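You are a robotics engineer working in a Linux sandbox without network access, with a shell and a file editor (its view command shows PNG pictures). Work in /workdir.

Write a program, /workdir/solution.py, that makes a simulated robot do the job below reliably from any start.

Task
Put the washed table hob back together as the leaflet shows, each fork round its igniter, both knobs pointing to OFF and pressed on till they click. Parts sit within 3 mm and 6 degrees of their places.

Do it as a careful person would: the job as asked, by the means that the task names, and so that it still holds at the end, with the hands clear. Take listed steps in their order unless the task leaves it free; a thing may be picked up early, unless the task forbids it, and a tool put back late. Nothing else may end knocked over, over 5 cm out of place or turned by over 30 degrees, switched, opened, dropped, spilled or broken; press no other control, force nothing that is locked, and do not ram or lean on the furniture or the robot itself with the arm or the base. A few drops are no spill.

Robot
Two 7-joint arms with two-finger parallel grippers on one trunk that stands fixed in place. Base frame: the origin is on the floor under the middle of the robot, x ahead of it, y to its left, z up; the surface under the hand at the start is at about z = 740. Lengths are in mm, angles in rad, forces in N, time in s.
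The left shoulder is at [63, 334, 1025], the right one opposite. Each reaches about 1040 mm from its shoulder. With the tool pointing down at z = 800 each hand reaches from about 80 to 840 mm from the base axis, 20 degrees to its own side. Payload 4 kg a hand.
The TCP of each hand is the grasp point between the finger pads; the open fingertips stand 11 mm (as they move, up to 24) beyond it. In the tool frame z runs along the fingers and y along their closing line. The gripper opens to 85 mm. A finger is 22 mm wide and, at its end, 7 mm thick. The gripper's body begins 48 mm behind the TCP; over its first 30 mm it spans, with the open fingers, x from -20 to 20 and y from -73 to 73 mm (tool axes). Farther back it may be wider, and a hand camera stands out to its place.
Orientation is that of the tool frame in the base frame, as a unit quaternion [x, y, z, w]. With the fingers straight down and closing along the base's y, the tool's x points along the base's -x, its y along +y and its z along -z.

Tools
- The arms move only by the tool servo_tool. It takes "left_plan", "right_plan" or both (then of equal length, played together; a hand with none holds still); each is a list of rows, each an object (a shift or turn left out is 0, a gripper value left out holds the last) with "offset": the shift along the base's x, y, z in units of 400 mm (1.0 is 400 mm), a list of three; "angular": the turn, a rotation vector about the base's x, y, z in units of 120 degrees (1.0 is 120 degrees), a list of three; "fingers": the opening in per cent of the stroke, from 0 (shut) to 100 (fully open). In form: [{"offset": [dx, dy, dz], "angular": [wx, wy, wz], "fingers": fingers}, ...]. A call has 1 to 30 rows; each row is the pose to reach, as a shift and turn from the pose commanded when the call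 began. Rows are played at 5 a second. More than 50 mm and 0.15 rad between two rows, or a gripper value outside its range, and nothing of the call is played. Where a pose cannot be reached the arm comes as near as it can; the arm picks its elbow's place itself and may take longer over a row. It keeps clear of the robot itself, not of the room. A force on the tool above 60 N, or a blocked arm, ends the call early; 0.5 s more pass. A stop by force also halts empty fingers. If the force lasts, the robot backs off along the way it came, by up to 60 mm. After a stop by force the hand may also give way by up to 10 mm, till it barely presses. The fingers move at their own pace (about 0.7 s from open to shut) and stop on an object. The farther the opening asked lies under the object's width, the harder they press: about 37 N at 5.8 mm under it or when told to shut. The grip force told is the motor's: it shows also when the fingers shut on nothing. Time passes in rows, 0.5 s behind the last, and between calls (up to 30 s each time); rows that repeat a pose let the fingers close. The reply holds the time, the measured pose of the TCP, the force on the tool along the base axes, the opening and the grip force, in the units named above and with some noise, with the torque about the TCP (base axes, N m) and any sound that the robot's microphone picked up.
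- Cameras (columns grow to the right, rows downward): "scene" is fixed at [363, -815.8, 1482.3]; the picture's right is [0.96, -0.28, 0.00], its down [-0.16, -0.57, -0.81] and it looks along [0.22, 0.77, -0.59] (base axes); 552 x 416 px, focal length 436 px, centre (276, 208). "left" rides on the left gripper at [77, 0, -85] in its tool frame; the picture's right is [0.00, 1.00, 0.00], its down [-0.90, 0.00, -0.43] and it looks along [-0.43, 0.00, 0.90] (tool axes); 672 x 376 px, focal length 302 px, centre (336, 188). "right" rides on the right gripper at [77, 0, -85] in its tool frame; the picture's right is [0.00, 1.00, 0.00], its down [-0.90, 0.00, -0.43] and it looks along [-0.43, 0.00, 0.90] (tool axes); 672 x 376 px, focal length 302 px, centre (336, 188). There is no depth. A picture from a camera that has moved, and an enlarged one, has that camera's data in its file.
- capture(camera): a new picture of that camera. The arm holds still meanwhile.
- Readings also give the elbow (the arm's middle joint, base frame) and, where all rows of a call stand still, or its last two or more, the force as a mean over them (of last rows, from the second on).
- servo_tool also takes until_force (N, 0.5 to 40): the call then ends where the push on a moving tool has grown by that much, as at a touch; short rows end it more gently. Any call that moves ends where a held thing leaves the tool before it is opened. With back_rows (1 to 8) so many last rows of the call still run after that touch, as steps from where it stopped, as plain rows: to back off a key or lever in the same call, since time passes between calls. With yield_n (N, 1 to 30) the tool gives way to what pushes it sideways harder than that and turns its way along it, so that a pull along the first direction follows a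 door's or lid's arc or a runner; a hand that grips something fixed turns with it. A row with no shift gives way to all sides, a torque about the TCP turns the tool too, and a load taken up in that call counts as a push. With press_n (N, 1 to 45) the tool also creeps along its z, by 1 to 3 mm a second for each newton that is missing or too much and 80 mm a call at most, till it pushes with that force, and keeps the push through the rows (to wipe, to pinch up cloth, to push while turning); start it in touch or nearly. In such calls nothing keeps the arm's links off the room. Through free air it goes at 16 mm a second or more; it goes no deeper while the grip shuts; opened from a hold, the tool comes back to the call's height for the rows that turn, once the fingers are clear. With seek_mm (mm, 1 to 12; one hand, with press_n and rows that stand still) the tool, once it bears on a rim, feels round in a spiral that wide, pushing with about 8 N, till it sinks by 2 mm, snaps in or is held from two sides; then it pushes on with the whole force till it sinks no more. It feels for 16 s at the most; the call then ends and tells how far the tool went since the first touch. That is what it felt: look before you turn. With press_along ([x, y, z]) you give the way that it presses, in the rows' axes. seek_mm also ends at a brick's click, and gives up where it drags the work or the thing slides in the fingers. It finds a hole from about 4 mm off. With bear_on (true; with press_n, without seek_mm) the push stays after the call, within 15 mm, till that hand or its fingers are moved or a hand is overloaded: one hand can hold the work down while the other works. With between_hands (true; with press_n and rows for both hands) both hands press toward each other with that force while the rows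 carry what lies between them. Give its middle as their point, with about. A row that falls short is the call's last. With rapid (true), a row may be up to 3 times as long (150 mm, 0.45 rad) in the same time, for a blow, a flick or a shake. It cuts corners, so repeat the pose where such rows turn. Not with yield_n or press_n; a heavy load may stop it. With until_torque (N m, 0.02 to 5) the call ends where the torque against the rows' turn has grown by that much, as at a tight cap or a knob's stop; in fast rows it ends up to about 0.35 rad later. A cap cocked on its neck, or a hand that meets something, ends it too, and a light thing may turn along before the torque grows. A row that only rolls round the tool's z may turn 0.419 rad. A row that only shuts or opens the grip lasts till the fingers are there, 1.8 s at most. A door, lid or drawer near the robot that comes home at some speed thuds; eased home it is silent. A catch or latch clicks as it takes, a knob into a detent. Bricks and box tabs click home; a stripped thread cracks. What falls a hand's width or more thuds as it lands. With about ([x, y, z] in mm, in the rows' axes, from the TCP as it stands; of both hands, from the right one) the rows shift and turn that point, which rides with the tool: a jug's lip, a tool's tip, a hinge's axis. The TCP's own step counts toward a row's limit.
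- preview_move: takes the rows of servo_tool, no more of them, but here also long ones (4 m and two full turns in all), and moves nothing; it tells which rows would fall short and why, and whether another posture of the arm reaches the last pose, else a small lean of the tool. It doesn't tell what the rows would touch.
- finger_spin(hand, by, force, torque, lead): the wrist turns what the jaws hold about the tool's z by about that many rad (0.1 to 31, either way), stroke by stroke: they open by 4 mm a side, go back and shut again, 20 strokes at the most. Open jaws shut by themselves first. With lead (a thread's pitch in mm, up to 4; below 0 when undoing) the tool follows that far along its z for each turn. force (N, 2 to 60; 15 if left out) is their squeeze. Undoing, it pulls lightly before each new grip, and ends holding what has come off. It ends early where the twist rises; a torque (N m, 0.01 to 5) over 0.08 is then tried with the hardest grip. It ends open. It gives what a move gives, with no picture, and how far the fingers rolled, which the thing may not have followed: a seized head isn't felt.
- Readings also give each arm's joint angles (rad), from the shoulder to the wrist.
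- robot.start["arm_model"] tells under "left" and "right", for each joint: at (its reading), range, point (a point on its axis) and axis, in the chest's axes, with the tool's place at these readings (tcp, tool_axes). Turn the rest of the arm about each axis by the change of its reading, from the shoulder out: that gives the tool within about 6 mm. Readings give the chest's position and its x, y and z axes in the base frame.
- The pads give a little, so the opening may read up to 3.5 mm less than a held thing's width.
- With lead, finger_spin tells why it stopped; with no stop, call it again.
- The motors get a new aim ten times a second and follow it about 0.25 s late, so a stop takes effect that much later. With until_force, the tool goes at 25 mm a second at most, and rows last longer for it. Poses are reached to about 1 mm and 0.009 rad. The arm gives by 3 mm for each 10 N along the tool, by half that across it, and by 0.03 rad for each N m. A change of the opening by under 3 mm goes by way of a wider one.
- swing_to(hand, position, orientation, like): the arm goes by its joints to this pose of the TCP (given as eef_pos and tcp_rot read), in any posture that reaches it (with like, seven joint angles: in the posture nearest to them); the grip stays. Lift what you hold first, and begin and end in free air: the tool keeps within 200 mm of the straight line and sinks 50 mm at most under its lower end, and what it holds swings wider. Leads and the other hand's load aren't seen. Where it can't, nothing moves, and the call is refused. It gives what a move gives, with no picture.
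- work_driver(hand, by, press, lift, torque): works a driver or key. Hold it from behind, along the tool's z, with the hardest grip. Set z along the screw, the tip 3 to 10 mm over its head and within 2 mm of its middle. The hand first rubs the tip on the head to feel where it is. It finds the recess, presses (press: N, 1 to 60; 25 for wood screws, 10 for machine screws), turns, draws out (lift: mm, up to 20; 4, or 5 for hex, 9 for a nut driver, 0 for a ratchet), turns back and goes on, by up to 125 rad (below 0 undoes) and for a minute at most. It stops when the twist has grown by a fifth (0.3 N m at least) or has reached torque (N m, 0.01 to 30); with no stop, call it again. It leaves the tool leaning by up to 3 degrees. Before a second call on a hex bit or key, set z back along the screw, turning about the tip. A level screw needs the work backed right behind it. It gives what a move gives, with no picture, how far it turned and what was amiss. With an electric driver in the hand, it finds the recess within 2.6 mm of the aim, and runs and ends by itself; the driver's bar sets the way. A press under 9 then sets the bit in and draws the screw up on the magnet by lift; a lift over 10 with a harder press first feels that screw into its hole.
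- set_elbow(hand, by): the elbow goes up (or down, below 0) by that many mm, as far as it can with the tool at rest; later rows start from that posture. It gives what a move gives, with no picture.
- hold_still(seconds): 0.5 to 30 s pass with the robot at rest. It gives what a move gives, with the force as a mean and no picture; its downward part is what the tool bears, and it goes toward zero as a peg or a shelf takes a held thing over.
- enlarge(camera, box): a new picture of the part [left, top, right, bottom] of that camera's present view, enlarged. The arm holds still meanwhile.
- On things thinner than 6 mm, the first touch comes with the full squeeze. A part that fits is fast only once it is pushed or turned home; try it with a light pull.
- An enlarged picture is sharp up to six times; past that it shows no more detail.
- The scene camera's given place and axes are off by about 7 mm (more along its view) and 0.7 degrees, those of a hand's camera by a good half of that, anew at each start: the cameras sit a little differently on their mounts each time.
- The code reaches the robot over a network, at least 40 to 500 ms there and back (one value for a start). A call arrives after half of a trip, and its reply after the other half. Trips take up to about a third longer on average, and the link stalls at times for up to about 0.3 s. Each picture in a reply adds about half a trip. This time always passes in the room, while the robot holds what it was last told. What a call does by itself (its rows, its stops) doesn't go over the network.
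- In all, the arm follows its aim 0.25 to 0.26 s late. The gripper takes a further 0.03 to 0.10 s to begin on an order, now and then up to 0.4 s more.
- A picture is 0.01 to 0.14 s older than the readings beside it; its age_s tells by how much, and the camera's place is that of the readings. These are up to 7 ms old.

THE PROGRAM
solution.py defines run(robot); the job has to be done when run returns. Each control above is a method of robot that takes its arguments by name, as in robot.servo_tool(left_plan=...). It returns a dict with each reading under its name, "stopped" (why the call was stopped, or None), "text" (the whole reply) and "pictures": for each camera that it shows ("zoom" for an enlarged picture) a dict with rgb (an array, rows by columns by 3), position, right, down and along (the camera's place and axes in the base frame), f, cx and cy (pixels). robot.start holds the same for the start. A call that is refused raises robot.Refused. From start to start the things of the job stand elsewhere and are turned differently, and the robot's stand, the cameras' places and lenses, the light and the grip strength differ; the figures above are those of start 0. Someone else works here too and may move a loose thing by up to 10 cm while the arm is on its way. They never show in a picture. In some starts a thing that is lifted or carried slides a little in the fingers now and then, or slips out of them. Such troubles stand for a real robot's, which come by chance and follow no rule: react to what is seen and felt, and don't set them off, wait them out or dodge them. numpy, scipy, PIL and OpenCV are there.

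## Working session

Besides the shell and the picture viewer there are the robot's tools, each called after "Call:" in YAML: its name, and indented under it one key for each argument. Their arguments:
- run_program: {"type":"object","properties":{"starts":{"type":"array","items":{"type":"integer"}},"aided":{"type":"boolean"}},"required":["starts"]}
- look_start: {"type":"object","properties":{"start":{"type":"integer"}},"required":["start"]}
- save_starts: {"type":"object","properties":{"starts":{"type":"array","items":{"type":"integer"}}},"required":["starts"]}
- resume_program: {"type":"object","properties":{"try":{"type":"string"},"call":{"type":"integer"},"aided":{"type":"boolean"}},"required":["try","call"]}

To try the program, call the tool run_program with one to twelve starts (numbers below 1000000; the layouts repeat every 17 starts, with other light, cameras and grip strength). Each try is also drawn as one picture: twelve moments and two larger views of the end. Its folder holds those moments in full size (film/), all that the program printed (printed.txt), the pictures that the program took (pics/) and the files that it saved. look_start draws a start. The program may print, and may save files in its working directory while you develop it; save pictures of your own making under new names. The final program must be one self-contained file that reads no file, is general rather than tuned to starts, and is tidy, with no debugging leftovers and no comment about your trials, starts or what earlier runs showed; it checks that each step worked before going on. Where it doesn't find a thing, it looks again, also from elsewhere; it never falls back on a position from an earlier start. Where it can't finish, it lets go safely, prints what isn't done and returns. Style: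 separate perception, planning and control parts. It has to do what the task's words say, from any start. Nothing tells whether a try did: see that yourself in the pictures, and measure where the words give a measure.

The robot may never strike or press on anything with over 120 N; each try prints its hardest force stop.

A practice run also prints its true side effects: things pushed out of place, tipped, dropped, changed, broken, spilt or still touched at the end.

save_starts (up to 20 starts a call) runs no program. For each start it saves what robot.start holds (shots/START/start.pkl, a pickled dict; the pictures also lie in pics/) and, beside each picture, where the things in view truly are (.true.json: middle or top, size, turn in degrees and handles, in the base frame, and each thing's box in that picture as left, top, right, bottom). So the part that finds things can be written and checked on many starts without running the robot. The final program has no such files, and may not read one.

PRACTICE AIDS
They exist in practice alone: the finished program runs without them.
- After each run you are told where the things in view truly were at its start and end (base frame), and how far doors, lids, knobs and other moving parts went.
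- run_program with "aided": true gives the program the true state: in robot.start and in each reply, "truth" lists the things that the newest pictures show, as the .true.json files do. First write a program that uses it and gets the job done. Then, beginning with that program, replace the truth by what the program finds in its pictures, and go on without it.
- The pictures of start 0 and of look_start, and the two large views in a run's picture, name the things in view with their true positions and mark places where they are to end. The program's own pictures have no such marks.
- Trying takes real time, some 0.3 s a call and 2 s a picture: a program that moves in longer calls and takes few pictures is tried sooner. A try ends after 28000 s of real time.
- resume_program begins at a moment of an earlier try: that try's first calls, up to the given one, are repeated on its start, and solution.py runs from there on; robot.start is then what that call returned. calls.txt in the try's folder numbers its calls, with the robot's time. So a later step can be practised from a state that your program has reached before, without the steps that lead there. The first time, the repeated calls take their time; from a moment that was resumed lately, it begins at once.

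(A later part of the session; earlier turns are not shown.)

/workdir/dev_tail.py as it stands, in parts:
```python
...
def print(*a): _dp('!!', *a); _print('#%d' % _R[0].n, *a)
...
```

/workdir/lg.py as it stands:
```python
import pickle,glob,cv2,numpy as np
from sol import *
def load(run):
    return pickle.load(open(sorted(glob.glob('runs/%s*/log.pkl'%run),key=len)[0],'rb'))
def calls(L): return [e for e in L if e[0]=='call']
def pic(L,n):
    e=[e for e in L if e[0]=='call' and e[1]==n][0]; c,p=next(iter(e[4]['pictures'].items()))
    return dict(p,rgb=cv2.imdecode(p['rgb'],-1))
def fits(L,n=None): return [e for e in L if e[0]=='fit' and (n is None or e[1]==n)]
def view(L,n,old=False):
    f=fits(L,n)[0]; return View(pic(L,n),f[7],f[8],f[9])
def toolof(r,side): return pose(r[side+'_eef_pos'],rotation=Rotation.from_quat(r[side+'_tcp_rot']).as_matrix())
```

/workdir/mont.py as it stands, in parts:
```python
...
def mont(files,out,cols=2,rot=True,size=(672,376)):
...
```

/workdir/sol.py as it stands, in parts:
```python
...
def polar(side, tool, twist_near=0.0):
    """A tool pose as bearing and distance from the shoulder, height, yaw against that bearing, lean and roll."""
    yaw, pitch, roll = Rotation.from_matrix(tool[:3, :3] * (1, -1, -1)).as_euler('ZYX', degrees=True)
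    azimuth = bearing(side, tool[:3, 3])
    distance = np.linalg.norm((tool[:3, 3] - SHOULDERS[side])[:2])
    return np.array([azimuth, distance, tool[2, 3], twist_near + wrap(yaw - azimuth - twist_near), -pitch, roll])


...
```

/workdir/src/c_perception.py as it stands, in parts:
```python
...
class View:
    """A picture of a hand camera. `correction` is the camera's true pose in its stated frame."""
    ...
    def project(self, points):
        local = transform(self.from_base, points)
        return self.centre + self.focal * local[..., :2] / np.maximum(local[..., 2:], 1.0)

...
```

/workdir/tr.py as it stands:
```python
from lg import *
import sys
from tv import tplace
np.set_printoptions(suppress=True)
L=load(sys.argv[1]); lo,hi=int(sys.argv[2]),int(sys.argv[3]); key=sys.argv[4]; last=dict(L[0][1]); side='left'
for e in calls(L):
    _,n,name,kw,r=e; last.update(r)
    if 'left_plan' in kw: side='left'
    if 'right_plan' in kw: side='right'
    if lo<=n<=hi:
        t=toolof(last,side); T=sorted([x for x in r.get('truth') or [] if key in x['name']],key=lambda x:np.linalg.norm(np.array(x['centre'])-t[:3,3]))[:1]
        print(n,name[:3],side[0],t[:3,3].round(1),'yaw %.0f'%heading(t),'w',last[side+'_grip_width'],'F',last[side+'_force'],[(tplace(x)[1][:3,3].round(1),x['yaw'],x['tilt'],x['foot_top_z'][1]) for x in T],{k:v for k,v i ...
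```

Call:
run_program:
  starts: [17,18,21,24,28,30,32,19]
  aided: true

```text
start 17: the program ran to its end; ended at 409 s after 195 calls; force stops 0; side effects: none; picture: runs/024_start17/film.png
truly, at the start (base frame, mm): table hob middle [728.0, 141.0, 780.0], turned -94.0 degrees; drip pan middle [565.0, 579.0, 745.0], turned -157.0 degrees; large burner head middle [494.0, 402.0, 751.0], turned -83.0 degrees; large flame ring middle [355.0, 361.0, 745.0], turned -172.0 degrees; large flame cover middle [431.0, 128.0, 747.0], turned -37.0 degrees; pan support middle [826.0, 529.0, 770.0], turned 48.0 degrees; drip pan middle [432.0, -181.0, 745.0], turned -132.0 degrees; small burner head middle [499.0, 280.0, 751.0], turned -137.0 degrees; small flame ring middle [503.0, 28.0, 745.0], turned -157.0 degrees; small flame cover middle [363.0, 233.0, 747.0], turned -115.0 degrees; pan support middle [846.0, -251.0, 770.0], turned 23.0 degrees; hob knob middle [348.0, 496.0, 754.0], turned 102.0 degrees; hob knob middle [693.0, -148.0, 754.0], turned -65.0 degrees
truly, at the end (base frame, mm): table hob middle [728.0, 141.0, 780.0], turned -94.0 degrees; drip pan middle [754.0, 240.0, 795.0], turned 93.0 degrees; large burner head middle [749.0, 241.0, 808.0], turned -94.0 degrees; large flame ring middle [355.0, 361.0, 745.0], turned -172.0 degrees; large flame cover middle [431.0, 128.0, 747.0], turned -37.0 degrees; pan support middle [826.0, 529.0, 770.0], turned 48.0 degrees; drip pan middle [739.0, 39.0, 795.0], turned -151.0 degrees; small burner head middle [684.0, 80.0, 811.0], turned -104.0 degrees; small flame cover middle [363.0, 233.0, 747.0], turned -115.0 degrees; pan support middle [846.0, -251.0, 770.0], turned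 23.0 degrees; hob knob middle [348.0, 496.0, 754.0], turned 102.0 degrees
#47    search drip pan (564.5 579.5 740.0 h-0.0 t0.0)
#62 drip pan: the arm does not reach its pose
#64    search drip pan (599.9 520.4 740.0 h0.0 t0.0)
#82 drip pan: the arm does not reach its pose
#84    search drip pan (599.6 519.4 740.0 h0.0 t0.0)
#99 drip pan: the arm does not reach its pose
#101    search drip pan (600.1 517.8 740.0 h0.0 t0.0)
#161 small burner head: the arm does not reach its pose
#164 small burner head: the arm does not reach its pose
#194 Stopped: the small burner head was not found.
#195 Not done: small burner head, large flame ring, small flame ring, large flame cover, small flame cover, pan support, pan support, hob knob, hob knob
#195 robot 409s real 544s

start 18: the program ran to its end; ended at 608 s after 292 calls; force stops 0; side effects: none; picture: runs/024_start18/film.png
truly, at the start (base frame, mm): table hob middle [718.0, 31.0, 780.0], turned 82.0 degrees; drip pan middle [520.0, 468.0, 745.0], turned -14.0 degrees; large burner head middle [392.0, 264.0, 751.0], turned 153.0 degrees; large flame ring middle [571.0, 320.0, 745.0], turned -117.0 degrees; large flame cover middle [397.0, 166.0, 747.0], turned -98.0 degrees; pan support middle [755.0, 436.0, 770.0], turned -48.0 degrees; drip pan middle [473.0, -303.0, 745.0], turned -109.0 degrees; small burner head middle [479.0, -145.0, 751.0], turned 25.0 degrees; small flame ring middle [373.0, -6.0, 745.0], turned -74.0 degrees; small flame cover middle [434.0, 80.0, 747.0], turned 42.0 degrees; pan support middle [805.0, -372.0, 770.0], turned 116.0 degrees; hob knob middle [513.0, 171.0, 754.0], turned 106.0 degrees; hob knob middle [462.0, -2.0, 754.0], turned 172.0 degrees
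truly, at the end (base frame, mm): table hob middle [718.0, 31.0, 780.0], turned 82.0 degrees; drip pan middle [715.0, 134.0, 795.0], turned -49.0 degrees; large burner head middle [691.0, -68.0, 808.0], turned 81.0 degrees; large flame ring middle [685.0, -67.0, 821.0], turned -143.0 degrees; large flame cover middle [685.0, -66.0, 828.0], turned -121.0 degrees; pan support middle [717.0, 136.0, 820.0], turned -99.0 degrees; drip pan middle [686.0, -66.0, 795.0], turned -87.0 degrees; small burner head middle [724.0, 135.0, 808.0], turned 82.0 degrees; small flame ring middle [714.0, 136.0, 821.0], turned -28.0 degrees; small flame cover middle [715.0, 135.0, 828.0], turned 18.0 degrees; pan support middle [685.0, -66.0, 820.0], turned 173.0 degrees; hob knob middle [813.0, -23.0, 806.0], turned 82.0 degrees; hob knob middle [825.0, 56.0, 806.0], turned 82.0 degrees
#103 small burner head: it has slid too far in the fingers
#105    search small burner head (539.3 59.4 740.0 h-46.3 t0.0)
#150 small flame ring: the fingers are 0.0 mm apart instead of 46.0
#153    search small flame ring (360.5 62.8 740.0 h7.0 t0.0)
#292 The hob is put together.
#292 robot 607s real 712s

start 21: the program ran to its end; ended at 433 s after 246 calls; force stops 0; side effects: none; picture: runs/024_start21/film.png
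truly, at the start (base frame, mm): table hob middle [708.0, 69.0, 780.0], turned -90.0 degrees; drip pan middle [490.0, 479.0, 745.0], turned -40.0 degrees; large burner head middle [485.0, 163.0, 751.0], turned 113.0 degrees; large flame ring middle [355.0, 75.0, 745.0], turned -82.0 degrees; large flame cover middle [492.0, 42.0, 747.0], turned -65.0 degrees; pan support middle [757.0, 534.0, 770.0], turned 80.0 degrees; drip pan middle [442.0, -299.0, 745.0], turned -9.0 degrees; small burner head middle [429.0, -141.0, 751.0], turned 75.0 degrees; small flame ring middle [378.0, -6.0, 745.0], turned -7.0 degrees; small flame cover middle [507.0, 292.0, 747.0], turned -48.0 degrees; pan support middle [760.0, -292.0, 770.0], turned 116.0 degrees; hob knob middle [703.0, 334.0, 754.0], turned -120.0 degrees; hob knob middle [592.0, -184.0, 754.0], turned -146.0 degrees
truly, at the end (base frame, mm): table hob middle [708.0, 69.0, 780.0], turned -90.0 degrees; drip pan middle [727.0, 171.0, 795.0], turned -70.0 degrees; large burner head middle [720.0, 170.0, 808.0], turned -91.0 degrees; large flame ring middle [726.0, 170.0, 821.0], turned -44.0 degrees; large flame cover middle [727.0, 170.0, 828.0], turned 9.0 degrees; pan support middle [726.0, 170.0, 820.0], turned 0.0 degrees; drip pan middle [725.0, -33.0, 795.0], turned -11.0 degrees; small burner head middle [717.0, -33.0, 808.0], turned -90.0 degrees; small flame cover middle [726.0, -34.0, 828.0], turned -123.0 degrees; pan support middle [726.0, -34.0, 820.0], turned 179.0 degrees; hob knob middle [606.0, 109.0, 806.0], turned -90.0 degrees; hob knob middle [606.0, 29.0, 806.0], turned -90.0 degrees
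#246 The hob is put together.
#246 robot 432s real 536s

start 24: the program ran to its end; ended at 742 s after 394 calls; force stops 0; side effects: none; picture: runs/024_start24/film.png
truly, at the start (base frame, mm): table hob middle [693.0, 199.0, 780.0], turned -91.0 degrees; drip pan middle [467.0, 638.0, 745.0], turned 117.0 degrees; large burner head middle [474.0, 417.0, 751.0], turned -88.0 degrees; large flame ring middle [445.0, 211.0, 745.0], turned -71.0 degrees; large flame cover middle [479.0, 324.0, 747.0], turned -134.0 degrees; pan support middle [719.0, 634.0, 770.0], turned 108.0 degrees; drip pan middle [444.0, -140.0, 745.0], turned -76.0 degrees; small burner head middle [407.0, 84.0, 751.0], turned -134.0 degrees; small flame ring middle [498.0, 86.0, 745.0], turned -38.0 degrees; small flame cover middle [388.0, 356.0, 747.0], turned -117.0 degrees; pan support middle [844.0, -194.0, 770.0], turned 48.0 degrees; hob knob middle [614.0, 483.0, 754.0], turned 2.0 degrees; hob knob middle [634.0, -74.0, 754.0], turned -90.0 degrees
truly, at the end (base frame, mm): table hob middle [693.0, 199.0, 780.0], turned -91.0 degrees; drip pan middle [712.0, 299.0, 795.0], turned 71.0 degrees; large burner head middle [707.0, 301.0, 808.0], turned -90.0 degrees; large flame ring middle [711.0, 301.0, 821.0], turned -89.0 degrees; large flame cover middle [711.0, 300.0, 828.0], turned -105.0 degrees; pan support middle [711.0, 299.0, 820.0], turned -1.0 degrees; drip pan middle [710.0, 97.0, 795.0], turned -33.0 degrees; small burner head middle [701.0, 96.0, 808.0], turned -91.0 degrees; small flame ring middle [708.0, 96.0, 821.0], turned -17.0 degrees; small flame cover middle [709.0, 95.0, 828.0], turned 5.0 degrees; pan support middle [711.0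, 95.0, 820.0], turned 89.0 degrees; hob knob middle [592.0, 240.0, 806.0], turned -91.0 degrees; hob knob middle [591.0, 160.0, 806.0], turned -91.0 degrees
#270    search small flame cover (707.3 94.5 820.7 h1.4 t2.6)
#270    => inspect small flame cover False
#394 The hob is put together.
#394 robot 742s real 1003s

start 28: the program ran to its end; ended at 528 s after 293 calls; force stops 0; side effects: none; picture: runs/024_start28/film.png
truly, at the start (base frame, mm): table hob middle [686.0, 91.0, 780.0], turned -95.0 degrees; drip pan middle [399.0, 514.0, 745.0], turned 144.0 degrees; large burner head middle [359.0, 229.0, 751.0], turned -93.0 degrees; large flame ring middle [474.0, 267.0, 745.0], turned -60.0 degrees; large flame cover middle [430.0, 131.0, 747.0], turned 98.0 degrees; pan support middle [665.0, 444.0, 770.0], turned -78.0 degrees; drip pan middle [498.0, -309.0, 745.0], turned 150.0 degrees; small burner head middle [424.0, 26.0, 751.0], turned -70.0 degrees; small flame ring middle [338.0, 123.0, 745.0], turned 8.0 degrees; small flame cover middle [361.0, -79.0, 747.0], turned -96.0 degrees; pan support middle [761.0, -265.0, 770.0], turned -86.0 degrees; hob knob middle [410.0, 365.0, 754.0], turned 174.0 degrees; hob knob middle [484.0, -134.0, 754.0], turned -75.0 degrees
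truly, at the end (base frame, mm): table hob middle [686.0, 91.0, 780.0], turned -95.0 degrees; drip pan middle [713.0, 191.0, 795.0], turned 80.0 degrees; large burner head middle [707.0, 192.0, 808.0], turned -95.0 degrees; large flame ring middle [712.0, 192.0, 821.0], turned -79.0 degrees; large flame cover middle [712.0, 192.0, 828.0], turned 108.0 degrees; pan support middle [712.0, 192.0, 820.0], turned -4.0 degrees; drip pan middle [696.0, -12.0, 795.0], turned 179.0 degrees; small burner head middle [687.0, -12.0, 808.0], turned -94.0 degrees; pan support middle [697.0, -12.0, 820.0], turned -95.0 degrees; hob knob middle [588.0, 139.0, 806.0], turned -95.0 degrees; hob knob middle [581.0, 59.0, 806.0], turned -95.0 degrees
#101 small burner head: the fingers are 0.1 mm apart instead of 46.0
#103    search small burner head (429.2 -54.2 740.0 h-161.9 t0.0)
#293 The hob is put together.
#293 robot 527s real 617s

start 30: the program ran to its end; ended at 475 s after 256 calls; force stops 0; side effects: none; picture: runs/024_start30/film.png
truly, at the start (base frame, mm): table hob middle [718.0, 49.0, 780.0], turned -84.0 degrees; drip pan middle [503.0, 556.0, 745.0], turned 114.0 degrees; large burner head middle [570.0, 358.0, 751.0], turned -90.0 degrees; large flame ring middle [488.0, 195.0, 745.0], turned 28.0 degrees; large flame cover middle [503.0, 58.0, 747.0], turned -131.0 degrees; pan support middle [813.0, 404.0, 770.0], turned 20.0 degrees; drip pan middle [457.0, -404.0, 745.0], turned 126.0 degrees; small burner head middle [397.0, -174.0, 751.0], turned 78.0 degrees; small flame ring middle [501.0, -113.0, 745.0], turned -109.0 degrees; small flame cover middle [405.0, 59.0, 747.0], turned 102.0 degrees; pan support middle [823.0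, -323.0, 770.0], turned -120.0 degrees; hob knob middle [388.0, 247.0, 754.0], turned -4.0 degrees; hob knob middle [342.0, -9.0, 754.0], turned -78.0 degrees
truly, at the end (base frame, mm): table hob middle [718.0, 49.0, 780.0], turned -84.0 degrees; drip pan middle [726.0, 153.0, 795.0], turned 62.0 degrees; large burner head middle [720.0, 153.0, 808.0], turned -84.0 degrees; large flame ring middle [726.0, 154.0, 821.0], turned 21.0 degrees; large flame cover middle [726.0, 154.0, 828.0], turned -138.0 degrees; pan support middle [727.0, 153.0, 820.0], turned 96.0 degrees; drip pan middle [747.0, -51.0, 795.0], turned 146.0 degrees; small burner head middle [738.0, -52.0, 808.0], turned -83.0 degrees; small flame ring middle [747.0, -50.0, 821.0], turned -114.0 degrees; small flame cover middle [746.0, -50.0, 828.0], turned 78.0 degrees; pan support middle [746.0, -51.0, 820.0], turned -84.0 degrees; hob knob middle [613.0, 78.0, 806.0], turned -84.0 degrees; hob knob middle [621.0, -1.0, 806.0], turned -84.0 degrees
#35    search pan support (814.1 403.7 740.0 h-24.9 t0.0)
#42 drip pan: the fingers are 0.0 mm apart instead of 4.2
#44    search drip pan (467.1 639.3 740.0 h-0.0 t0.0)
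#256 The hob is put together.
#256 robot 475s real 623s

start 32: the program ran to its end; ended at 438 s after 267 calls; force stops 0; side effects: none; picture: runs/024_start32/film.png
truly, at the start (base frame, mm): table hob middle [696.0, 108.0, 780.0], turned -86.0 degrees; drip pan middle [547.0, 543.0, 745.0], turned 45.0 degrees; large burner head middle [359.0, 349.0, 751.0], turned -173.0 degrees; large flame ring middle [340.0, 265.0, 745.0], turned -177.0 degrees; large flame cover middle [470.0, 242.0, 747.0], turned -110.0 degrees; pan support middle [791.0, 469.0, 770.0], turned -160.0 degrees; drip pan middle [451.0, -280.0, 745.0], turned -61.0 degrees; small burner head middle [422.0, -116.0, 751.0], turned -134.0 degrees; small flame ring middle [444.0, 128.0, 745.0], turned -135.0 degrees; small flame cover middle [360.0, 57.0, 747.0], turned -69.0 degrees; pan support middle [805.0, -253.0, 770.0], turned -166.0 degrees; hob knob middle [465.0, 336.0, 754.0], turned -58.0 degrees; hob knob middle [640.0, -186.0, 754.0], turned 1.0 degrees
truly, at the end (base frame, mm): table hob middle [696.0, 108.0, 780.0], turned -86.0 degrees; drip pan middle [709.0, 211.0, 795.0], turned 20.0 degrees; large burner head middle [702.0, 210.0, 808.0], turned -86.0 degrees; large flame ring middle [708.0, 211.0, 821.0], turned -177.0 degrees; large flame cover middle [708.0, 210.0, 828.0], turned -106.0 degrees; pan support middle [707.0, 211.0, 820.0], turned -176.0 degrees; drip pan middle [720.0, 6.0, 795.0], turned -55.0 degrees; small burner head middle [712.0, 7.0, 808.0], turned -87.0 degrees; small flame ring middle [722.0, 8.0, 821.0], turned -177.0 degrees; small flame cover middle [722.0, 7.0, 828.0], turned -1.0 degrees; pan support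 middle [720.0, 6.0, 820.0], turned -87.0 degrees; hob knob middle [592.0, 142.0, 806.0], turned -86.0 degrees; hob knob middle [597.0, 62.0, 806.0], turned -86.0 degrees
#267 The hob is put together.
#267 robot 438s real 586s

start 19: the program ran to its end; ended at 751 s after 362 calls; force stops 0; side effects: none; picture: runs/024_start19/film.png
truly, at the start (base frame, mm): table hob middle [707.0, 103.0, 780.0], turned -95.0 degrees; drip pan middle [484.0, 552.0, 745.0], turned -16.0 degrees; large burner head middle [399.0, 273.0, 751.0], turned 113.0 degrees; large flame ring middle [356.0, 122.0, 745.0], turned 89.0 degrees; large flame cover middle [475.0, 136.0, 747.0], turned 81.0 degrees; pan support middle [787.0, 485.0, 770.0], turned 70.0 degrees; drip pan middle [490.0, -344.0, 745.0], turned -137.0 degrees; small burner head middle [483.0, 8.0, 751.0], turned -83.0 degrees; small flame ring middle [552.0, -168.0, 745.0], turned -50.0 degrees; small flame cover middle [381.0, -142.0, 747.0], turned -86.0 degrees; pan support middle [728.0, -296.0, 770.0], turned 89.0 degrees; hob knob middle [557.0, 362.0, 754.0], turned 64.0 degrees; hob knob middle [342.0, 45.0, 754.0], turned 41.0 degrees
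truly, at the end (base frame, mm): table hob middle [707.0, 103.0, 780.0], turned -95.0 degrees; drip pan middle [733.0, 201.0, 795.0], turned -69.0 degrees; large burner head middle [727.0, 203.0, 808.0], turned -94.0 degrees; large flame ring middle [733.0, 203.0, 821.0], turned -172.0 degrees; large flame cover middle [734.0, 204.0, 828.0], turned 121.0 degrees; pan support middle [733.0, 202.0, 820.0], turned 85.0 degrees; drip pan middle [717.0, 0.0, 795.0], turned -128.0 degrees; small burner head middle [708.0, 0.0, 808.0], turned -94.0 degrees; small flame cover middle [717.0, 1.0, 828.0], turned -66.0 degrees; pan support middle [717.0, 0.0, 820.0], turned 85.0 degrees; hob knob middle [608.0, 151.0, 806.0], turned -94.0 degrees; hob knob middle [602.0, 71.0, 806.0], turned -95.0 degrees
#192    search small flame cover (719.4 -0.1 819.1 h0.3 t5.5)
#192    => inspect small flame cover False
#228 small flame cover: the fingers are 0.0 mm apart instead of 48.0
#231    search small flame cover (565.2 -218.2 740.0 h0.0 t0.0)
#362 The hob is put together.
#362 robot 751s real 1056s
```

```bash
cd /workdir && cut -c1-200 runs/024_start17/dev.txt | head -40; python3 tr.py 024_start17 48 62 pan | cut -c1-200; tail -22 runs/024_start17/dev.txt | cut -c1-200
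```

```text
52s calib right [ 0.   1.2 -3.2] [0.16 0.48 0.2 ] (745.1 140.1 740.0 h-4.1 t0.0)
77s calib left [ 2.3 -0.5 -5. ] [-0.3  -0.09 -0.18] (745.6 139.7 740.0 h-4.2 t0.0)
!!    search drip pan (564.5 579.5 740.0 h-0.0 t0.0)
   #49 confirm    locate   drip pan          q0.91 c0.86 d[0.1 0.1 0.0] r[0.0 0.0 0.0] (564.7 579.6 740.0 h-0.0 t0.0)
116s drip pan left last=True cost 0.1 lean -0 from az18 d532 tw-18 to az-14 d664 tw-20
   #53 took w4.3 F[0.0, 0.3, -1.0]
   #60 lower short -1.4 off [-0.1  0.5] F[-0.3, 0.1, 1.4]
!! drip pan: the arm does not reach its pose
!!    search drip pan (599.9 520.4 740.0 h0.0 t0.0)
      misfit  [122.39   0.    16.67   0.  ]
140s review done
   #66 confirm    locate   drip pan          q0.91 c0.86 d[-0.2 -0.5 0.0] r[0.0 0.0 -0.0] (599.7 519.9 740.0 h-0.0 t0.0)
144s drip pan left last=True cost 0.1 lean -0 from az12 d531 tw-27 to az-14 d664 tw-20
   #70 took w4.3 F[-0.1, 0.6, -1.7]
   #80 lower short -0.6 off [-0.2 -0.2] F[0.0, -0.4, -0.6]
!! drip pan: the arm does not reach its pose
!!    search drip pan (599.6 519.4 740.0 h0.0 t0.0)
      misfit  [122.13   0.    16.67   0.  ]
170s review done
   #86 confirm    locate   drip pan          q1.04 c0.86 d[-0.3 0.1 0.0] r[0.0 0.0 -0.0] (599.4 519.5 740.0 h0.0 t0.0)
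174s drip pan left last=True cost 0.1 lean -0 from az12 d592 tw18 to az-14 d664 tw-20
   #90 took w4.3 F[0.0, 0.1, -0.5]
   #97 lower short -0.5 off [ 0.7 -1.7] F[-0.2, -1.1, 1.6]
!! drip pan: the arm does not reach its pose
!!    search drip pan (600.1 517.8 740.0 h0.0 t0.0)
      misfit  [121.5    0.    16.67   0.  ]
197s review done
   #103 confirm    locate   drip pan          q1.02 c0.87 d[0.2 0.1 0.0] r[0.0 0.0 0.0] (600.3 517.9 740.0 h0.0 t0.0)
201s drip pan left last=True cost 0.3 lean -0 from az26 d523 tw34 to az-0 d677 tw11
   #107 took w3.2 F[-0.7, -0.1, 0.2]
   #109 watch      fit_held drip pan          q0.88 c0.84 d[-1.9 -1.5 0.8] r[1.1 1.2 1.6] (752.0 241.0 829.9 h100.3 t2.3)
   #109 sight_base locate   large burner      q1.03 c0.52 d[-0.1 -0.6 0.0] r[0.0 0.0 -0.0] (753.1 240.9 790.0 h-4.2 t0.0)
   #111 lower short -0.3 off [ 0.4 -1.2] F[-0.1, -0.3, 0.9]
   #112 watch      fit_held drip pan          q0.92 c0.84 d[0.1 0.2 -0.7] r[-0.3 0.1 0.1] (753.7 239.8 790.1 h100.4 t0.2)
      misfit  [0.55 0.   0.05 0.18]
   #115 inspect    locate   drip pan          q1.14 c0.84 d[-0.0 -0.4 0.0] r[0.0 0.0 0.0] (753.5 239.8 790.0 h100.4 t0.0)
   #115 inspect    refine   drip pan          q1.14 c0.84 d[0.0 -0.1 -0.1] r[0.1 0.0 0.0] (753.5 239.7 789.9 h100.4 t0.1)
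      misfit inspect [0.55 0.   0.   0.  ]
      misfit inspect [0.57 0.   0.02 0.05]
   => inspect drip pan True
48 ser l [564.7 498.3 813.1] yaw -0 w 12.0 F [-0.3, 0.6, 0.0] [(array([565., 579., 740.]), -157.0, 0, 750.0)] {}  
49 cap l [564.7 498.3 813.1] yaw -0 w 12.0 F [-0.3, 0.6, 0.0] [(array([565., 579., 740.]), -157.0, 0, 750.0)] {}  
50 ser l [563.9 492.1 779.8] yaw -0 w 12.0 F [0.4, 0.5, -0.2] [(array([565., 579., 740.]), -157.0, 0, 750.0)] {}  
51 ser l [564.5 497.7 767. ] yaw -0 w 12.0 F [0.6, -1.1, 2.1] [(array([565., 579., 740.]), -157.0, 0, 750.0)] {'until_force': 3.5}  
52 ser l [564.6 499.  765.9] yaw -0 w 5.8 F [0.5, 0.8, 2.5] [(array([565., 580., 740.]), -158.0, 0, 751.0)] {}  
53 ser l [564.6 493.4 789.8] yaw 0 w 4.3 F [0.0, 0.3, -1.0] [(array([565., 578., 766.]), -158.0, 2, 781.0)] {}  
54 ser l [695.3 226.  868.6] yaw -30 w 4.3 F [0.1, -0.3, -0.8] [(array([737., 299., 845.]), 173.0, 0, 856.0)] {}  
55 ser l [694.8 224.9 868.5] yaw -30 w 4.3 F [-0.2, 0.9, -0.6] [(array([737., 299., 845.]), 173.0, 0, 856.0)] {}  
56 ser l [694.9 225.  868. ] yaw -30 w 4.3 F [0.1, -0.5, -1.2] [(array([737., 299., 844.]), 173.0, 0, 856.0)] {}  
57 ser l [694.5 227.4 893.1] yaw -29 w 4.3 F [-0.3, -0.1, -0.9] [(array([736., 301., 869.]), 173.0, 0, 881.0)] {}  
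58 ser l [577.3 437.8 791.2] yaw -15 w 4.3 F [-0.2, 0.4, -0.9] [(array([599., 520., 767.]), -172.0, 0, 778.0)] {}  
59 ser l [578.3 437.7 780.6] yaw -15 w 4.3 F [-0.2, -0.4, -0.5] [(array([600., 520., 757.]), -172.0, 0, 769.0)] {}  
60 ser l [577.9 437.5 763.5] yaw -15 w 4.3 F [-0.3, 0.1, 1.4] [(array([600., 520., 740.]), -172.0, 0, 752.0)] {'until_force': 4} R 12 (left hand): the force on the tool changed by as muc 
61 ser l [578.1 437.9 765.5] yaw -15 w 9.5 F [0.3, 1.6, 1.6] [(array([600., 520., 740.]), -172.0, 0, 750.0)] {}  
62 ser l [575.9 428.9 809.5] yaw -15 w 9.9 F [-0.4, 1.0, -0.2] [(array([600., 520., 740.]), -172.0, 0, 750.0)] {}  
   #137 took w58.1 F[-0.7, 0.0, -1.3]
   #139 watch      fit_held large burner head q0.74 c0.92 d[-0.8 -0.2 -0.3] r[-0.1 0.7 0.6] (725.3 242.3 831.7 h175.3 t0.4)
   #139 sight_base locate   large burner      q0.92 c0.78 d[-0.1 0.5 0.0] r[0.0 0.0 -0.0] (753.0 241.6 790.0 h-4.2 t0.0)
   #141 lower short 6.1 off [ 1.1 -0.3] F[-0.3, -0.4, -0.1]
   #142 watch      fit_held large burner head q0.79 c0.92 d[-0.0 0.0 -0.1] r[-0.2 -0.1 0.1] (754.0 241.1 803.5 h175.7 t0.5)
      misfit  [0.59 0.01 2.04 0.12]
   #145 lower short -0.3 off [ 0.9 -0.3] F[0.4, 0.4, 3.1]
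   #146 watch      fit_held large burner head q0.79 c0.92 d[-0.2 0.1 0.1] r[-0.1 0.4 0.1] (753.8 241.0 796.6 h175.6 t0.0)
      misfit  [0.43 0.03 0.14 0.01]
   #149 inspect    locate   large burner head q1.07 c1.00 d[0.2 -0.1 0.0] r[0.0 0.0 0.2] (754.0 241.0 797.0 h175.8 t0.0)
   #149 inspect    refine   large burner head q1.08 c1.00 d[0.4 -0.2 0.0] r[-0.6 -1.0 -0.2] (754.4 240.8 797.0 h175.7 t1.1)
      misfit inspect [0.39 0.02 0.   0.  ]
      misfit inspect [0.56 0.02 0.01 0.26]
   => inspect large burner head True
   #151 confirm    locate   small burner head q0.85 c1.00 d[0.3 -0.0 0.0] r[0.0 0.0 4.9] (505.0 274.1 740.0 h133.2 t0.0)
273s small burner head left last=True cost 1.7 lean 10 from az-7 d446 tw-40 to az-23 d735 tw19
   #155 took w46.1 F[-0.5, -0.4, -0.9]
!! small burner head: the arm does not reach its pose
!! small burner head: the arm does not reach its pose
!! Stopped: the small burner head was not found.
!! Not done: small burner head, large flame ring, small flame ring, large flame cover, small flame cover, pan support, pan support, hob knob, hob knob
!! robot 409s real 544s
```

View /workdir/runs/024_start17/film.png

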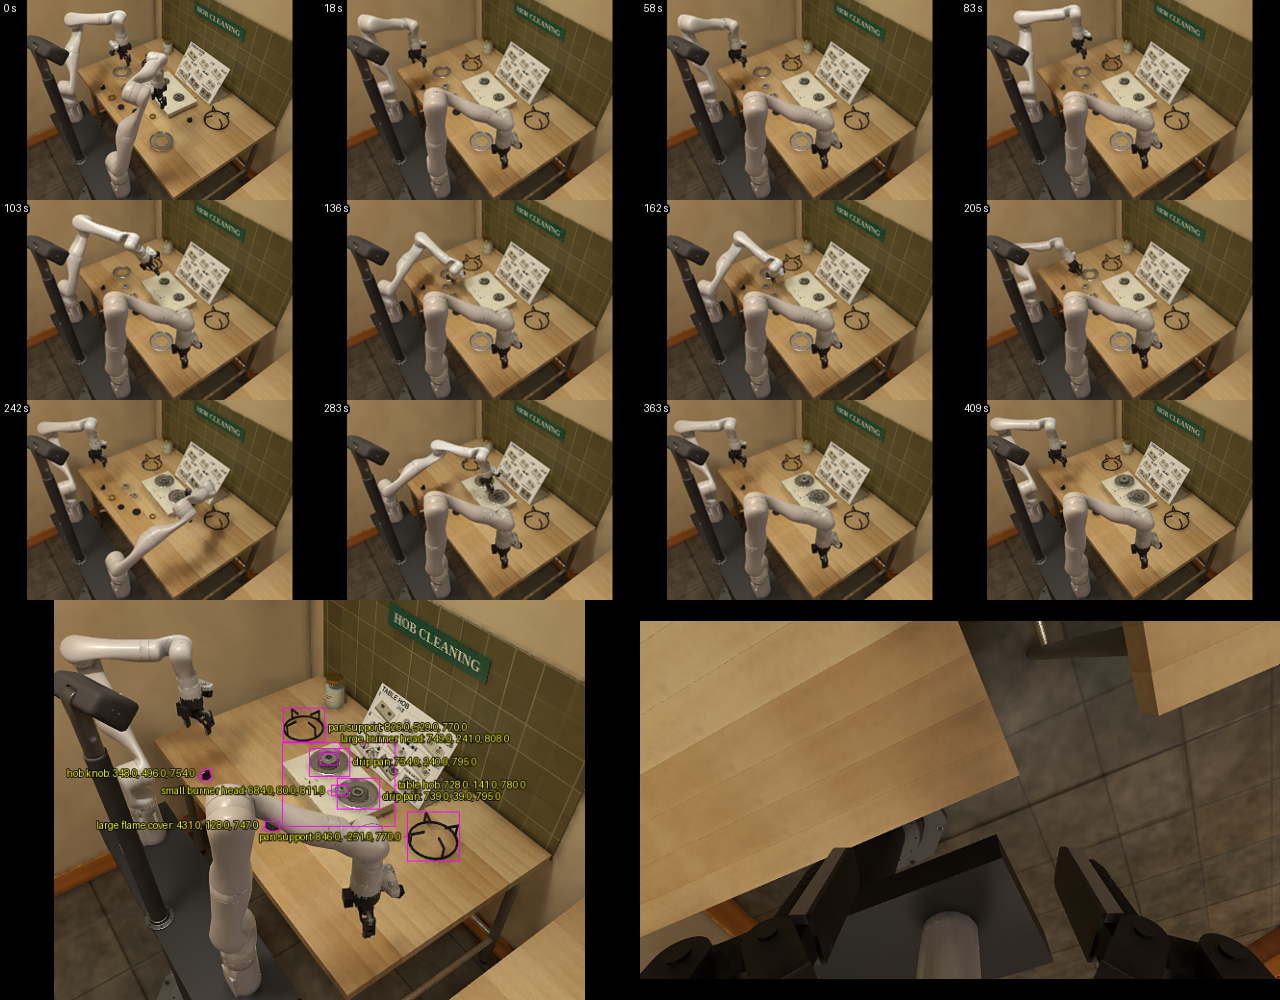

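```bash
cd /workdir && cat > tj.py <<'EOF'
from lg import *
import sys
np.set_printoptions(suppress=True,linewidth=200)
L=load(sys.argv[1]); lo,hi=int(sys.argv[2]),int(sys.argv[3]); last=dict(L[0][1])
if len(sys.argv)>4: print([j['range'] for j in last['arm_model']['left']['joints']] if 'joints' in last['arm_model']['left'] else last['arm_model']['left'])
for e in calls(L):
    _,n,name,kw,r=e; last.update(r)
    side='left' if 'left_plan' in kw else 'right' if 'right_plan' in kw else None
    if lo<=n<=hi and side:
        t=toolof(last,side); print(n,side[0],len(kw[side+'_plan']),t[:3,3].round(0),polar(side,t)[[0,1,3,4,5]].round(0),np.degrees(last[side+'_joint angles']).round(0),np.round(last[side+'_elbow']),{k:v for k,v in r.items() if 'short' in k or 'fell' in k} or '',(r['stopped'] or '')[:60])
EOF
python3 tj.py 024_start17 25 60 r; python3 tj.py 024_start17 150 166; sed -n 54,57p runs/024_start17/calls.txt | cut -c1-400
```

```text
{'at': [2.35201, -0.76637, 1.36991, 1.50412, 0.76376, 1.75772, 2.26055], 'range': [[-3.05433, 3.05433], [-2.19911, 2.19911], [-3.05433, 3.05433], [0.03491, 2.53073], [-3.05433, 3.05433], [-2.04204, 2.04204], [-3.05433, 3.05433]], 'point': [[60.0, 330.0, -128.4], [63.8, 326.2, 0.0], [171.1, 425.3, 151.6], [269.7, 526.6, 307.5], [396.1, 366.5, 350.6], [462.3, 286.1, 370.3], [462.2, 286.0, 202.9]], 'axis': [[0.0, 0.0, -1.0], [0.7101, -0.7041, 0.0], [0.4883, 0.4925, 0.7204], [0.6388, 0.3607, -0.6796], [0.6258, -0.7574, 0.1862], [0.7709, 0.6369, 0.0], [0.0002, -0.0003, -1.0]], 'slides': [False, False, False, False, False, False, False], 'tcp': [462.2, 285.9, 60.8], 'tool_axes': [[-1.0, -0.0008, -0.0002], [-0.0008, 1.0, -0.0003], [0.0002, -0.0003, -1.0]]}
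25 l 16 [537. 243. 924.] [-10. 485. 101.  -0.   0.] [ 160.  -37.  135.   91.   28.   65. -123.] [ 294.  401. 1365.]  
27 l 21 [555. 235. 926.] [-11. 504. -56.   0.   0.] [151. -56.  99.  87.  56.  84.  14.] [ 367.  486. 1264.]  
28 l 7 [560. 232. 925.] [-11. 510. -98.   0.  -0.] [151. -62.  92.  85.  62.  90.  53.] [ 388.  496. 1230.]  
30 l 15 [485. 250. 863.] [-11. 432.   2.  10.  -0.] [143. -43. 111. 117.  60.  50. -55.] [ 295.  490. 1336.]  
32 l 10 [ 483.  380. 1075.] [  7. 426.  -7.  -0.   0.] [124. -36.  95.  84.  36.  92. -26.] [ 205.  523. 1372.]  
34 l 6 [ 593.  379. 1048.] [  5. 535.  -5.  28.   0.] [117. -35.  95.  99.  51.  56. -35.] [ 177.  531. 1374.]  
36 l 9 [351. 479. 990.] [ 27. 327.  -2.   0.  -0.] [ 85. -32.  85. 113.  34.  73. -37.] [  54.  544. 1384.]  
37 r 10 [ 482. -179. 1076.] [ 20. 448. -20.   0.  -0.] [ -3.  23. -35.  77.  13.  85. -31.] [ 218. -347. 1414.]  
39 r 6 [ 592. -179. 1049.] [ 16. 553. -16.  28.  -0.] [ -2.  19. -31.  92.  30.  49. -42.] [ 196. -340. 1424.]  
41 r 11 [ 350. -480.  990.] [-27. 326.   2.  -0.   0.] [-47.   7. -21. 110.   3.  63.  -1.] [  92. -374. 1442.]  
42 l 12 [ 594.  130. 1049.] [-21. 570.  20.  28.   0.] [162. -32. 111.  91.  56.  64. -63.] [ 274.  382. 1384.]  
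44 l 6 [ 484.  100. 1045.] [-29. 482.  29.   0.   0.] [169. -39. 107.  77.  37.  89. -58.] [ 321.  366. 1356.]  
46 l 13 [ 576.  539. 1024.] [ 22. 557. -22.  20.  -0.] [108. -46.  95.  87.  51.  69. -13.] [ 166.  612. 1319.]  
48 l 10 [565. 498. 813.] [ 18. 532. -19.  -0.  22.] [142. -57. 126.  94.  72.  72. -41.] [ 343.  533. 1262.]  
50 l 4 [564. 492. 780.] [ 18. 529. -18.  -0.  22.] [143. -60. 127.  95.  75.  70. -45.] [ 357.  538. 1241.]  
51 l 7 [564. 498. 767.] [ 18. 532. -19.  -0.  22.] [142. -61. 128.  95.  76.  69. -45.] [ 358.  540. 1231.]  
52 l 2 [565. 499. 766.] [ 19. 532. -19.  -0.  22.] [143. -61. 129.  95.  77.  69. -46.] [ 360.  542. 1233.]  
53 l 4 [565. 493. 790.] [ 18. 530. -18.  -0.  36.] [154. -59. 135.  96.  81.  77. -55.] [ 391.  474. 1239.]  
54 l 15 [695. 226. 869.] [ -9. 644. -20.   0.  36.] [175. -79.  95.  70. 109. 109. -30.] [ 470.  351. 1115.]  
55 l 3 [695. 225. 868.] [ -9. 643. -20.   0.  36.] [175. -79.  95.  70. 109. 109. -30.] [ 470.  351. 1115.]  
56 l 3 [695. 225. 868.] [ -9. 644. -20.   0.  36.] [175. -79.  95.  70. 109. 109. -30.] [ 470.  351. 1115.]  
57 l 3 [694. 227. 893.] [ -9. 643. -20.   0.  36.] [175. -75.  96.  69. 105. 109. -29.] [ 466.  348. 1137.]  
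58 l 12 [577. 438. 791.] [ 12. 528. -27.  -0.  36.] [148. -73. 109. 102.  99.  97. -53.] [ 406.  527. 1153.]  
59 l 3 [578. 438. 781.] [ 12. 529. -27.   0.  37.] [149. -74. 111. 102. 100.  97. -54.] [ 413.  528. 1143.]  
60 l 14 [578. 438. 764.] [ 12. 529. -27.   0.  37.] [149. -76. 112. 102. 102.  96. -55.] [ 415.  525. 1133.]  stopped in row 12 (left hand): the force on the tool changed
150 l 9 [505. 277. 831.] [ -7. 448. -45.  10.  -0.] [135. -79.  82. 112.  80.  84. -17.] [ 361.  612. 1111.]  
152 l 4 [504. 276. 792.] [ -7. 448. -40.  10.  -0.] [136. -81.  87. 115.  85.  81. -24.] [ 366.  610. 1090.]  
153 l 9 [503. 275. 770.] [ -7. 447. -40.  10.  -0.] [136. -84.  89. 116.  88.  80. -25.] [ 368.  612. 1074.]  
154 l 2 [504. 276. 770.] [ -7. 447. -40.  10.  -0.] [136. -84.  88. 115.  88.  80. -25.] [ 368.  610. 1077.]  
155 l 4 [504. 275. 794.] [ -7. 447. -40.  10.  -0.] [136. -81.  86. 115.  85.  81. -24.] [ 364.  610. 1095.]  
156 l 14 [685.  81. 872.] [-22. 673.  12.  10.  -0.] [175. -75.  93.  62.  82.  88. -47.] [ 464.  355. 1140.]  
157 l 3 [685.  79. 871.] [-22. 674.  12.  10.   0.] [175. -75.  93.  61.  82.  88. -47.] [ 465.  350. 1144.]  
158 l 3 [685.  79. 871.] [-22. 674.  12.  10.   0.] [175. -75.  93.  61.  82.  88. -47.] [ 465.  350. 1144.]  
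159 l 3 [686.  80. 878.] [-22. 674.  12.  10.   0.] [175. -74.  93.  61.  82.  89. -47.] [ 462.  349. 1146.]  
160 l 2 [686.  81. 887.] [-22. 674.  12.  10.   0.] [175. -72.  96.  60.  79.  87. -46.] [ 456.  349. 1164.]  
161 l 2 [686.  81. 890.] [-22. 674.  12.  10.   0.] [176. -72.  95.  60.  78.  88. -45.] [ 459.  349. 1164.]  
162 l 30 [686.  80. 830.] [-22. 674.  12.  10.  -0.] [175. -76.  98.  64.  81.  82. -49.] [ 466.  358. 1132.]  stopped in row 16 (left hand): the force on the tool changed
163 l 2 [686.  80. 831.] [-22. 674.  12.  10.  -0.] [175. -76.  98.  64.  81.  82. -49.] [ 466.  354. 1130.]  
164 l 5 [687.  80. 887.] [-22. 675.  12.  10.  -0.] [175. -72.  96.  60.  78.  87. -46.] [ 457.  347. 1164.]  
165 l 6 [658.  92. 971.] [-22. 643.   0.  25.  -0.] [162. -64.  87.  83.  82.  78. -48.] [ 419.  429. 1217.]  
54 125.6 s servo_tool
55 126.4 s servo_tool
56 127.3 s servo_tool
57 128.6 s servo_tool
```

```bash
cd /workdir && cat > tk.py <<'EOF'
from lg import *
import sys
np.set_printoptions(suppress=True,linewidth=200)
for i in range(17):
    s=pickle.load(open(f'shots/{i}/start.pkl','rb')); print(i,*[np.degrees(s[h+'_joint angles']).round(0) for h in ('left','right')])
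for path in sorted(glob.glob('runs/02[34]*/log.pkl')):
    L=pickle.load(open(path,'rb')); s=L[0][1]; J={h:np.degrees([e[4][h+'_joint angles'] for e in calls(L) if h+'_joint angles' in e[4]]) for h in ('left','right')}
    print(path.split('/')[1],*[np.degrees(s[h+'_joint angles'][:3]).round(0) for h in J],'end',*[J[h][-1][:5].round(0) for h in J],'max',*[np.abs(J[h]).max(0).round(0) for h in J])
EOF
python3 tk.py; cat kin.py | head -60
```

```text
0 [  36.   24.   55.   92.  -20.   74. -158.] [ 20.  24. -21.  76.   9.  82. 139.]
1 [-11.  30. -44.  84.  21.  75. 145.] [ -8.  32. -46.  79.  23.  79. 142.]
2 [  0.  14. -30.  82.   7.  86. 150.] [-10.  18. -48.  81.  13.  87. 143.]
3 [-41.  30. -72.  93.  29.  78. 145.] [ -3.  33. -41.  78.  21.  77. 142.]
4 [-23.  39. -73.  80.  37.  87. 133.] [ -6.  20. -44.  85.  14.  81. 141.]
5 [-20.  21. -41.  89.  14.  76. 158.] [-15.  18. -53.  81.  15.  88. 142.]
6 [ -8.  21. -30.  80.  10.  82. 158.] [-20.  33. -61.  81.  29.  83. 139.]
7 [-37.  31. -71.  91.  30.  79. 143.] [  8.  34. -32.  70.  17.  81. 142.]
8 [  34.   26.   64.   77.  -23.   91. -152.] [  9.  36. -32.  70.  19.  80. 140.]
9 [-27.  21. -50.  87.  17.  79. 156.] [-11.  30. -47.  80.  22.  80. 144.]
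10 [-29.  39. -74.  88.  37.  81. 133.] [ -7.  18. -44.  83.  13.  84. 143.]
11 [  8.  17. -27.  76.   8.  89. 146.] [-18.  30. -55.  79.  25.  83. 143.]
12 [-11.  19. -49.  83.  14.  84. 142.] [  6.  19. -32.  78.  10.  86. 144.]
13 [-16.  30. -50.  85.  23.  75. 144.] [ -5.  18. -42.  83.  12.  83. 143.]
14 [ 21.  23. -19.  73.   8.  85. 140.] [-45.  37. -87.  91.  37.  87. 137.]
15 [ -8.  30. -43.  80.  21.  78. 145.] [ -4.  31. -41.  76.  20.  81. 144.]
16 [-50.  26. -78.  87.  25.  87. 152.] [ -2.  30. -38.  76.  18.  79. 145.]
023_start12 [-11.  19. -49.] [  6.  19. -32.] end [-14.   6.  15. 111.  -2.] [-67.  10. -45. 110.   8.] max [ 45.  71.  49. 127.  17.  85. 142.] [ 67.  66.  63. 130.  61.  85. 107.]
023_start14 [ 21.  23. -19.] [-45.  37. -87.] end [-13.   6.  17. 111.  -2.] [-59.   9. -35. 110.   5.] max [ 72.  68.  63. 131.  61.  87. 140.] [ 81.  75.  76. 116.  67.  89. 168.]
023_start16 [-50.  26. -78.] [ -2.  30. -38.] end [ -6.   6.  24. 111.  -3.] [-25.   6.   2. 111.  -0.] max [ 64.  76.  78. 132.  36.  98. 152.] [ 45.  73.  52. 111.  41.  83. 109.]
023_start9 [-27.  21. -50.] [-11.  30. -47.] end [ 14.   7.  47. 112.  -6.] [-46.   8. -21. 110.   3.] max [ 81.  66.  60. 129.  55.  89. 156.] [ 54.  70.  56. 113.  44.  86. 112.]
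024_start17 [135. -44.  78.] [  0.  21. -39.] end [ 92. -49.  72. 112.  46.] [-50.   8. -25. 110.   4.] max [176.  97. 154. 117. 112. 117. 129.] [ 50.  70.  48. 111.  43.  85. 109.]
024_start18 [ -9.  29. -43.] [ -4.  20. -42.] end [-20.   6.   9. 111.  -1.] [-45.   8. -20. 110.   3.] max [ 65.  70.  43. 121.  49.  82. 146.] [ 50.  68.  59. 112.  44.  83. 111.]
024_start19 [ -5.  18. -40.] [-25.  32. -63.] end [ 20.   8.  55. 112.  -8.] [-52.   8. -28. 110.   4.] max [ 66.  68.  80. 126.  68.  90. 144.] [ 68.  69.  63. 111.  56.  88. 118.]
024_start21 [ -7.  22. -28.] [-33.  21. -73.] end [  7.   7.  39. 112.  -5.] [-71.  11. -50. 110.   9.] max [ 60.  68.  54. 123.  33.  89. 158.] [ 77.  74.  75. 116.  62.  88. 120.]
024_start24 [30. 27. 51.] [ 16.  25. -26.] end [-15.   6.  14. 111.  -1.] [-28.   7.   0. 111.  -0.] max [ 93.  66.  56. 128.  33.  88. 158.] [ 39.  62.  42. 111.  33.  83. 104.]
024_start28 [-18.  24. -63.] [-15.  31. -51.] end [ -5.   6.  25. 111.  -3.] [-48.   8. -23. 110.   4.] max [ 46.  62.  63. 130.  26.  83. 134.] [ 62.  75.  61. 111.  58. 102. 114.]
024_start30 [  6.  16. -27.] [-13.  30. -50.] end [  1.   6.  32. 111.  -4.] [-33.   6.  -6. 111.   1.] max [ 58.  67.  54. 127.  39.  88. 148.] [ 77.  68.  58. 118.  45. 100. 113.]
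024_start32 [-30.  24. -58.] [  2.  20. -37.] end [ -6.   6.  23. 111.  -3.] [-39.   7. -13. 110.   2.] max [ 54.  65.  58. 137.  22.  85. 152.] [ 51.  72.  50. 115.  39.  86. 109.]
import numpy as np, pickle
from scipy.spatial.transform import Rotation as Rot
from scipy.optimize import least_squares
def rotm(a,t):
    K=np.array([[0,-a[2],a[1]],[a[2],0,-a[0]],[-a[1],a[0],0]])
    return np.eye(3)+np.sin(t)*K+(1-np.cos(t))*K@K
class Kin:
    def __init__(s,st,hand):
        m=st['arm_model'][hand]
        s.at=np.array(m['at']); s.rng=np.array(m['range']); 
        c=np.array(st['chest position'])
        s.pt=np.array(m['point'])+c; s.ax=np.array(m['axis']); s.ax/=np.linalg.norm(s.ax,axis=1)[:,None]
        s.tcp=np.array(m['tcp'])+c; s.R=np.array(m['tool_axes']).T
    def fk(s,q,full=False):
        R=np.eye(3); t=np.zeros(3); P=[];A=[]
        for i in range(7):
            P.append(R@s.pt[i]+t);A.append(R@s.ax[i])
            Ri=rotm(s.ax[i],q[i]-s.at[i]); ti=s.pt[i]-Ri@s.pt[i]
            t=R@ti+t; R=R@Ri
        if full: return R@s.tcp+t,R@s.R,np.array(P),np.array(A)
        return R@s.tcp+t,R@s.R
    def ik(s,p,R,q0):
        def f(q):
            a,B=s.fk(q)
            return np.r_[a-p,300*Rot.from_matrix(B@R.T).as_rotvec(),0.5*(q-q0)]
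        r=least_squares(f,np.clip(q0,s.rng[:,0]+1e-3,s.rng[:,1]-1e-3),bounds=(s.rng[:,0],s.rng[:,1]))
        return r.x,np.linalg.norm(r.fun[:6])
if __name__=='__main__':
    for i in range(17):
        st=pickle.load(open(f'shots/{i}/start.pkl','rb'))
        print(i,st['left_joint angles'],st['right_joint angles'])
    st=pickle.load(open(f'shots/0/start.pkl','rb'))
    for h in ['left','right']:
        k=Kin(st,h)
        p,R,P,A=k.fk(np.zeros(7),True)
        print(h,p.round(1),R.round(2));print(P.round(1));print(A.round(3))
```

```bash
cd /workdir && cat >> lg.py <<'EOF'
def views(L,lo,hi):
    return {e[1]:(View(pic(L,e[1]),e[3],e[4],e[5]),e[6]) for e in L if e[0]=='view' and lo<=e[1]<=hi}
def truth(L,n,key=''):
    return [t for e in calls(L) if e[1]==n for t in e[4].get('truth') or [] if key in t['name']]
EOF
cat > t16.py <<'EOF'
from lg import *
from tv import *
L=load('024_start17'); V=views(L,165,176); print(list(V)); n0=list(V)[0]
print(truth(L,n0,'small burner'))
ims=[]
for n,(v,tab) in list(V.items())[:4]:
    c=v.project(np.array([684,80,811.])).astype(int); im=np.uint8(v.rgb[...,::-1])[max(c[1]-60,0):c[1]+60,max(c[0]-80,0):c[0]+80]
    ims.append(cv2.resize(im,None,fx=4,fy=4,interpolation=cv2.INTER_CUBIC))
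mont.mont(ims,'v/a.png',2,True,(640,480))
EOF
python3 t16.py
```

```text
[166, 168, 172, 174]
[{'name': 'small burner head', 'centre': [684.0, 80.0, 811.0], 'size': [46.0, 63.0, 23.0], 'yaw': -104.0, 'tilt': 23, 'foot_top_z': [786.0, 837.0]}]
```

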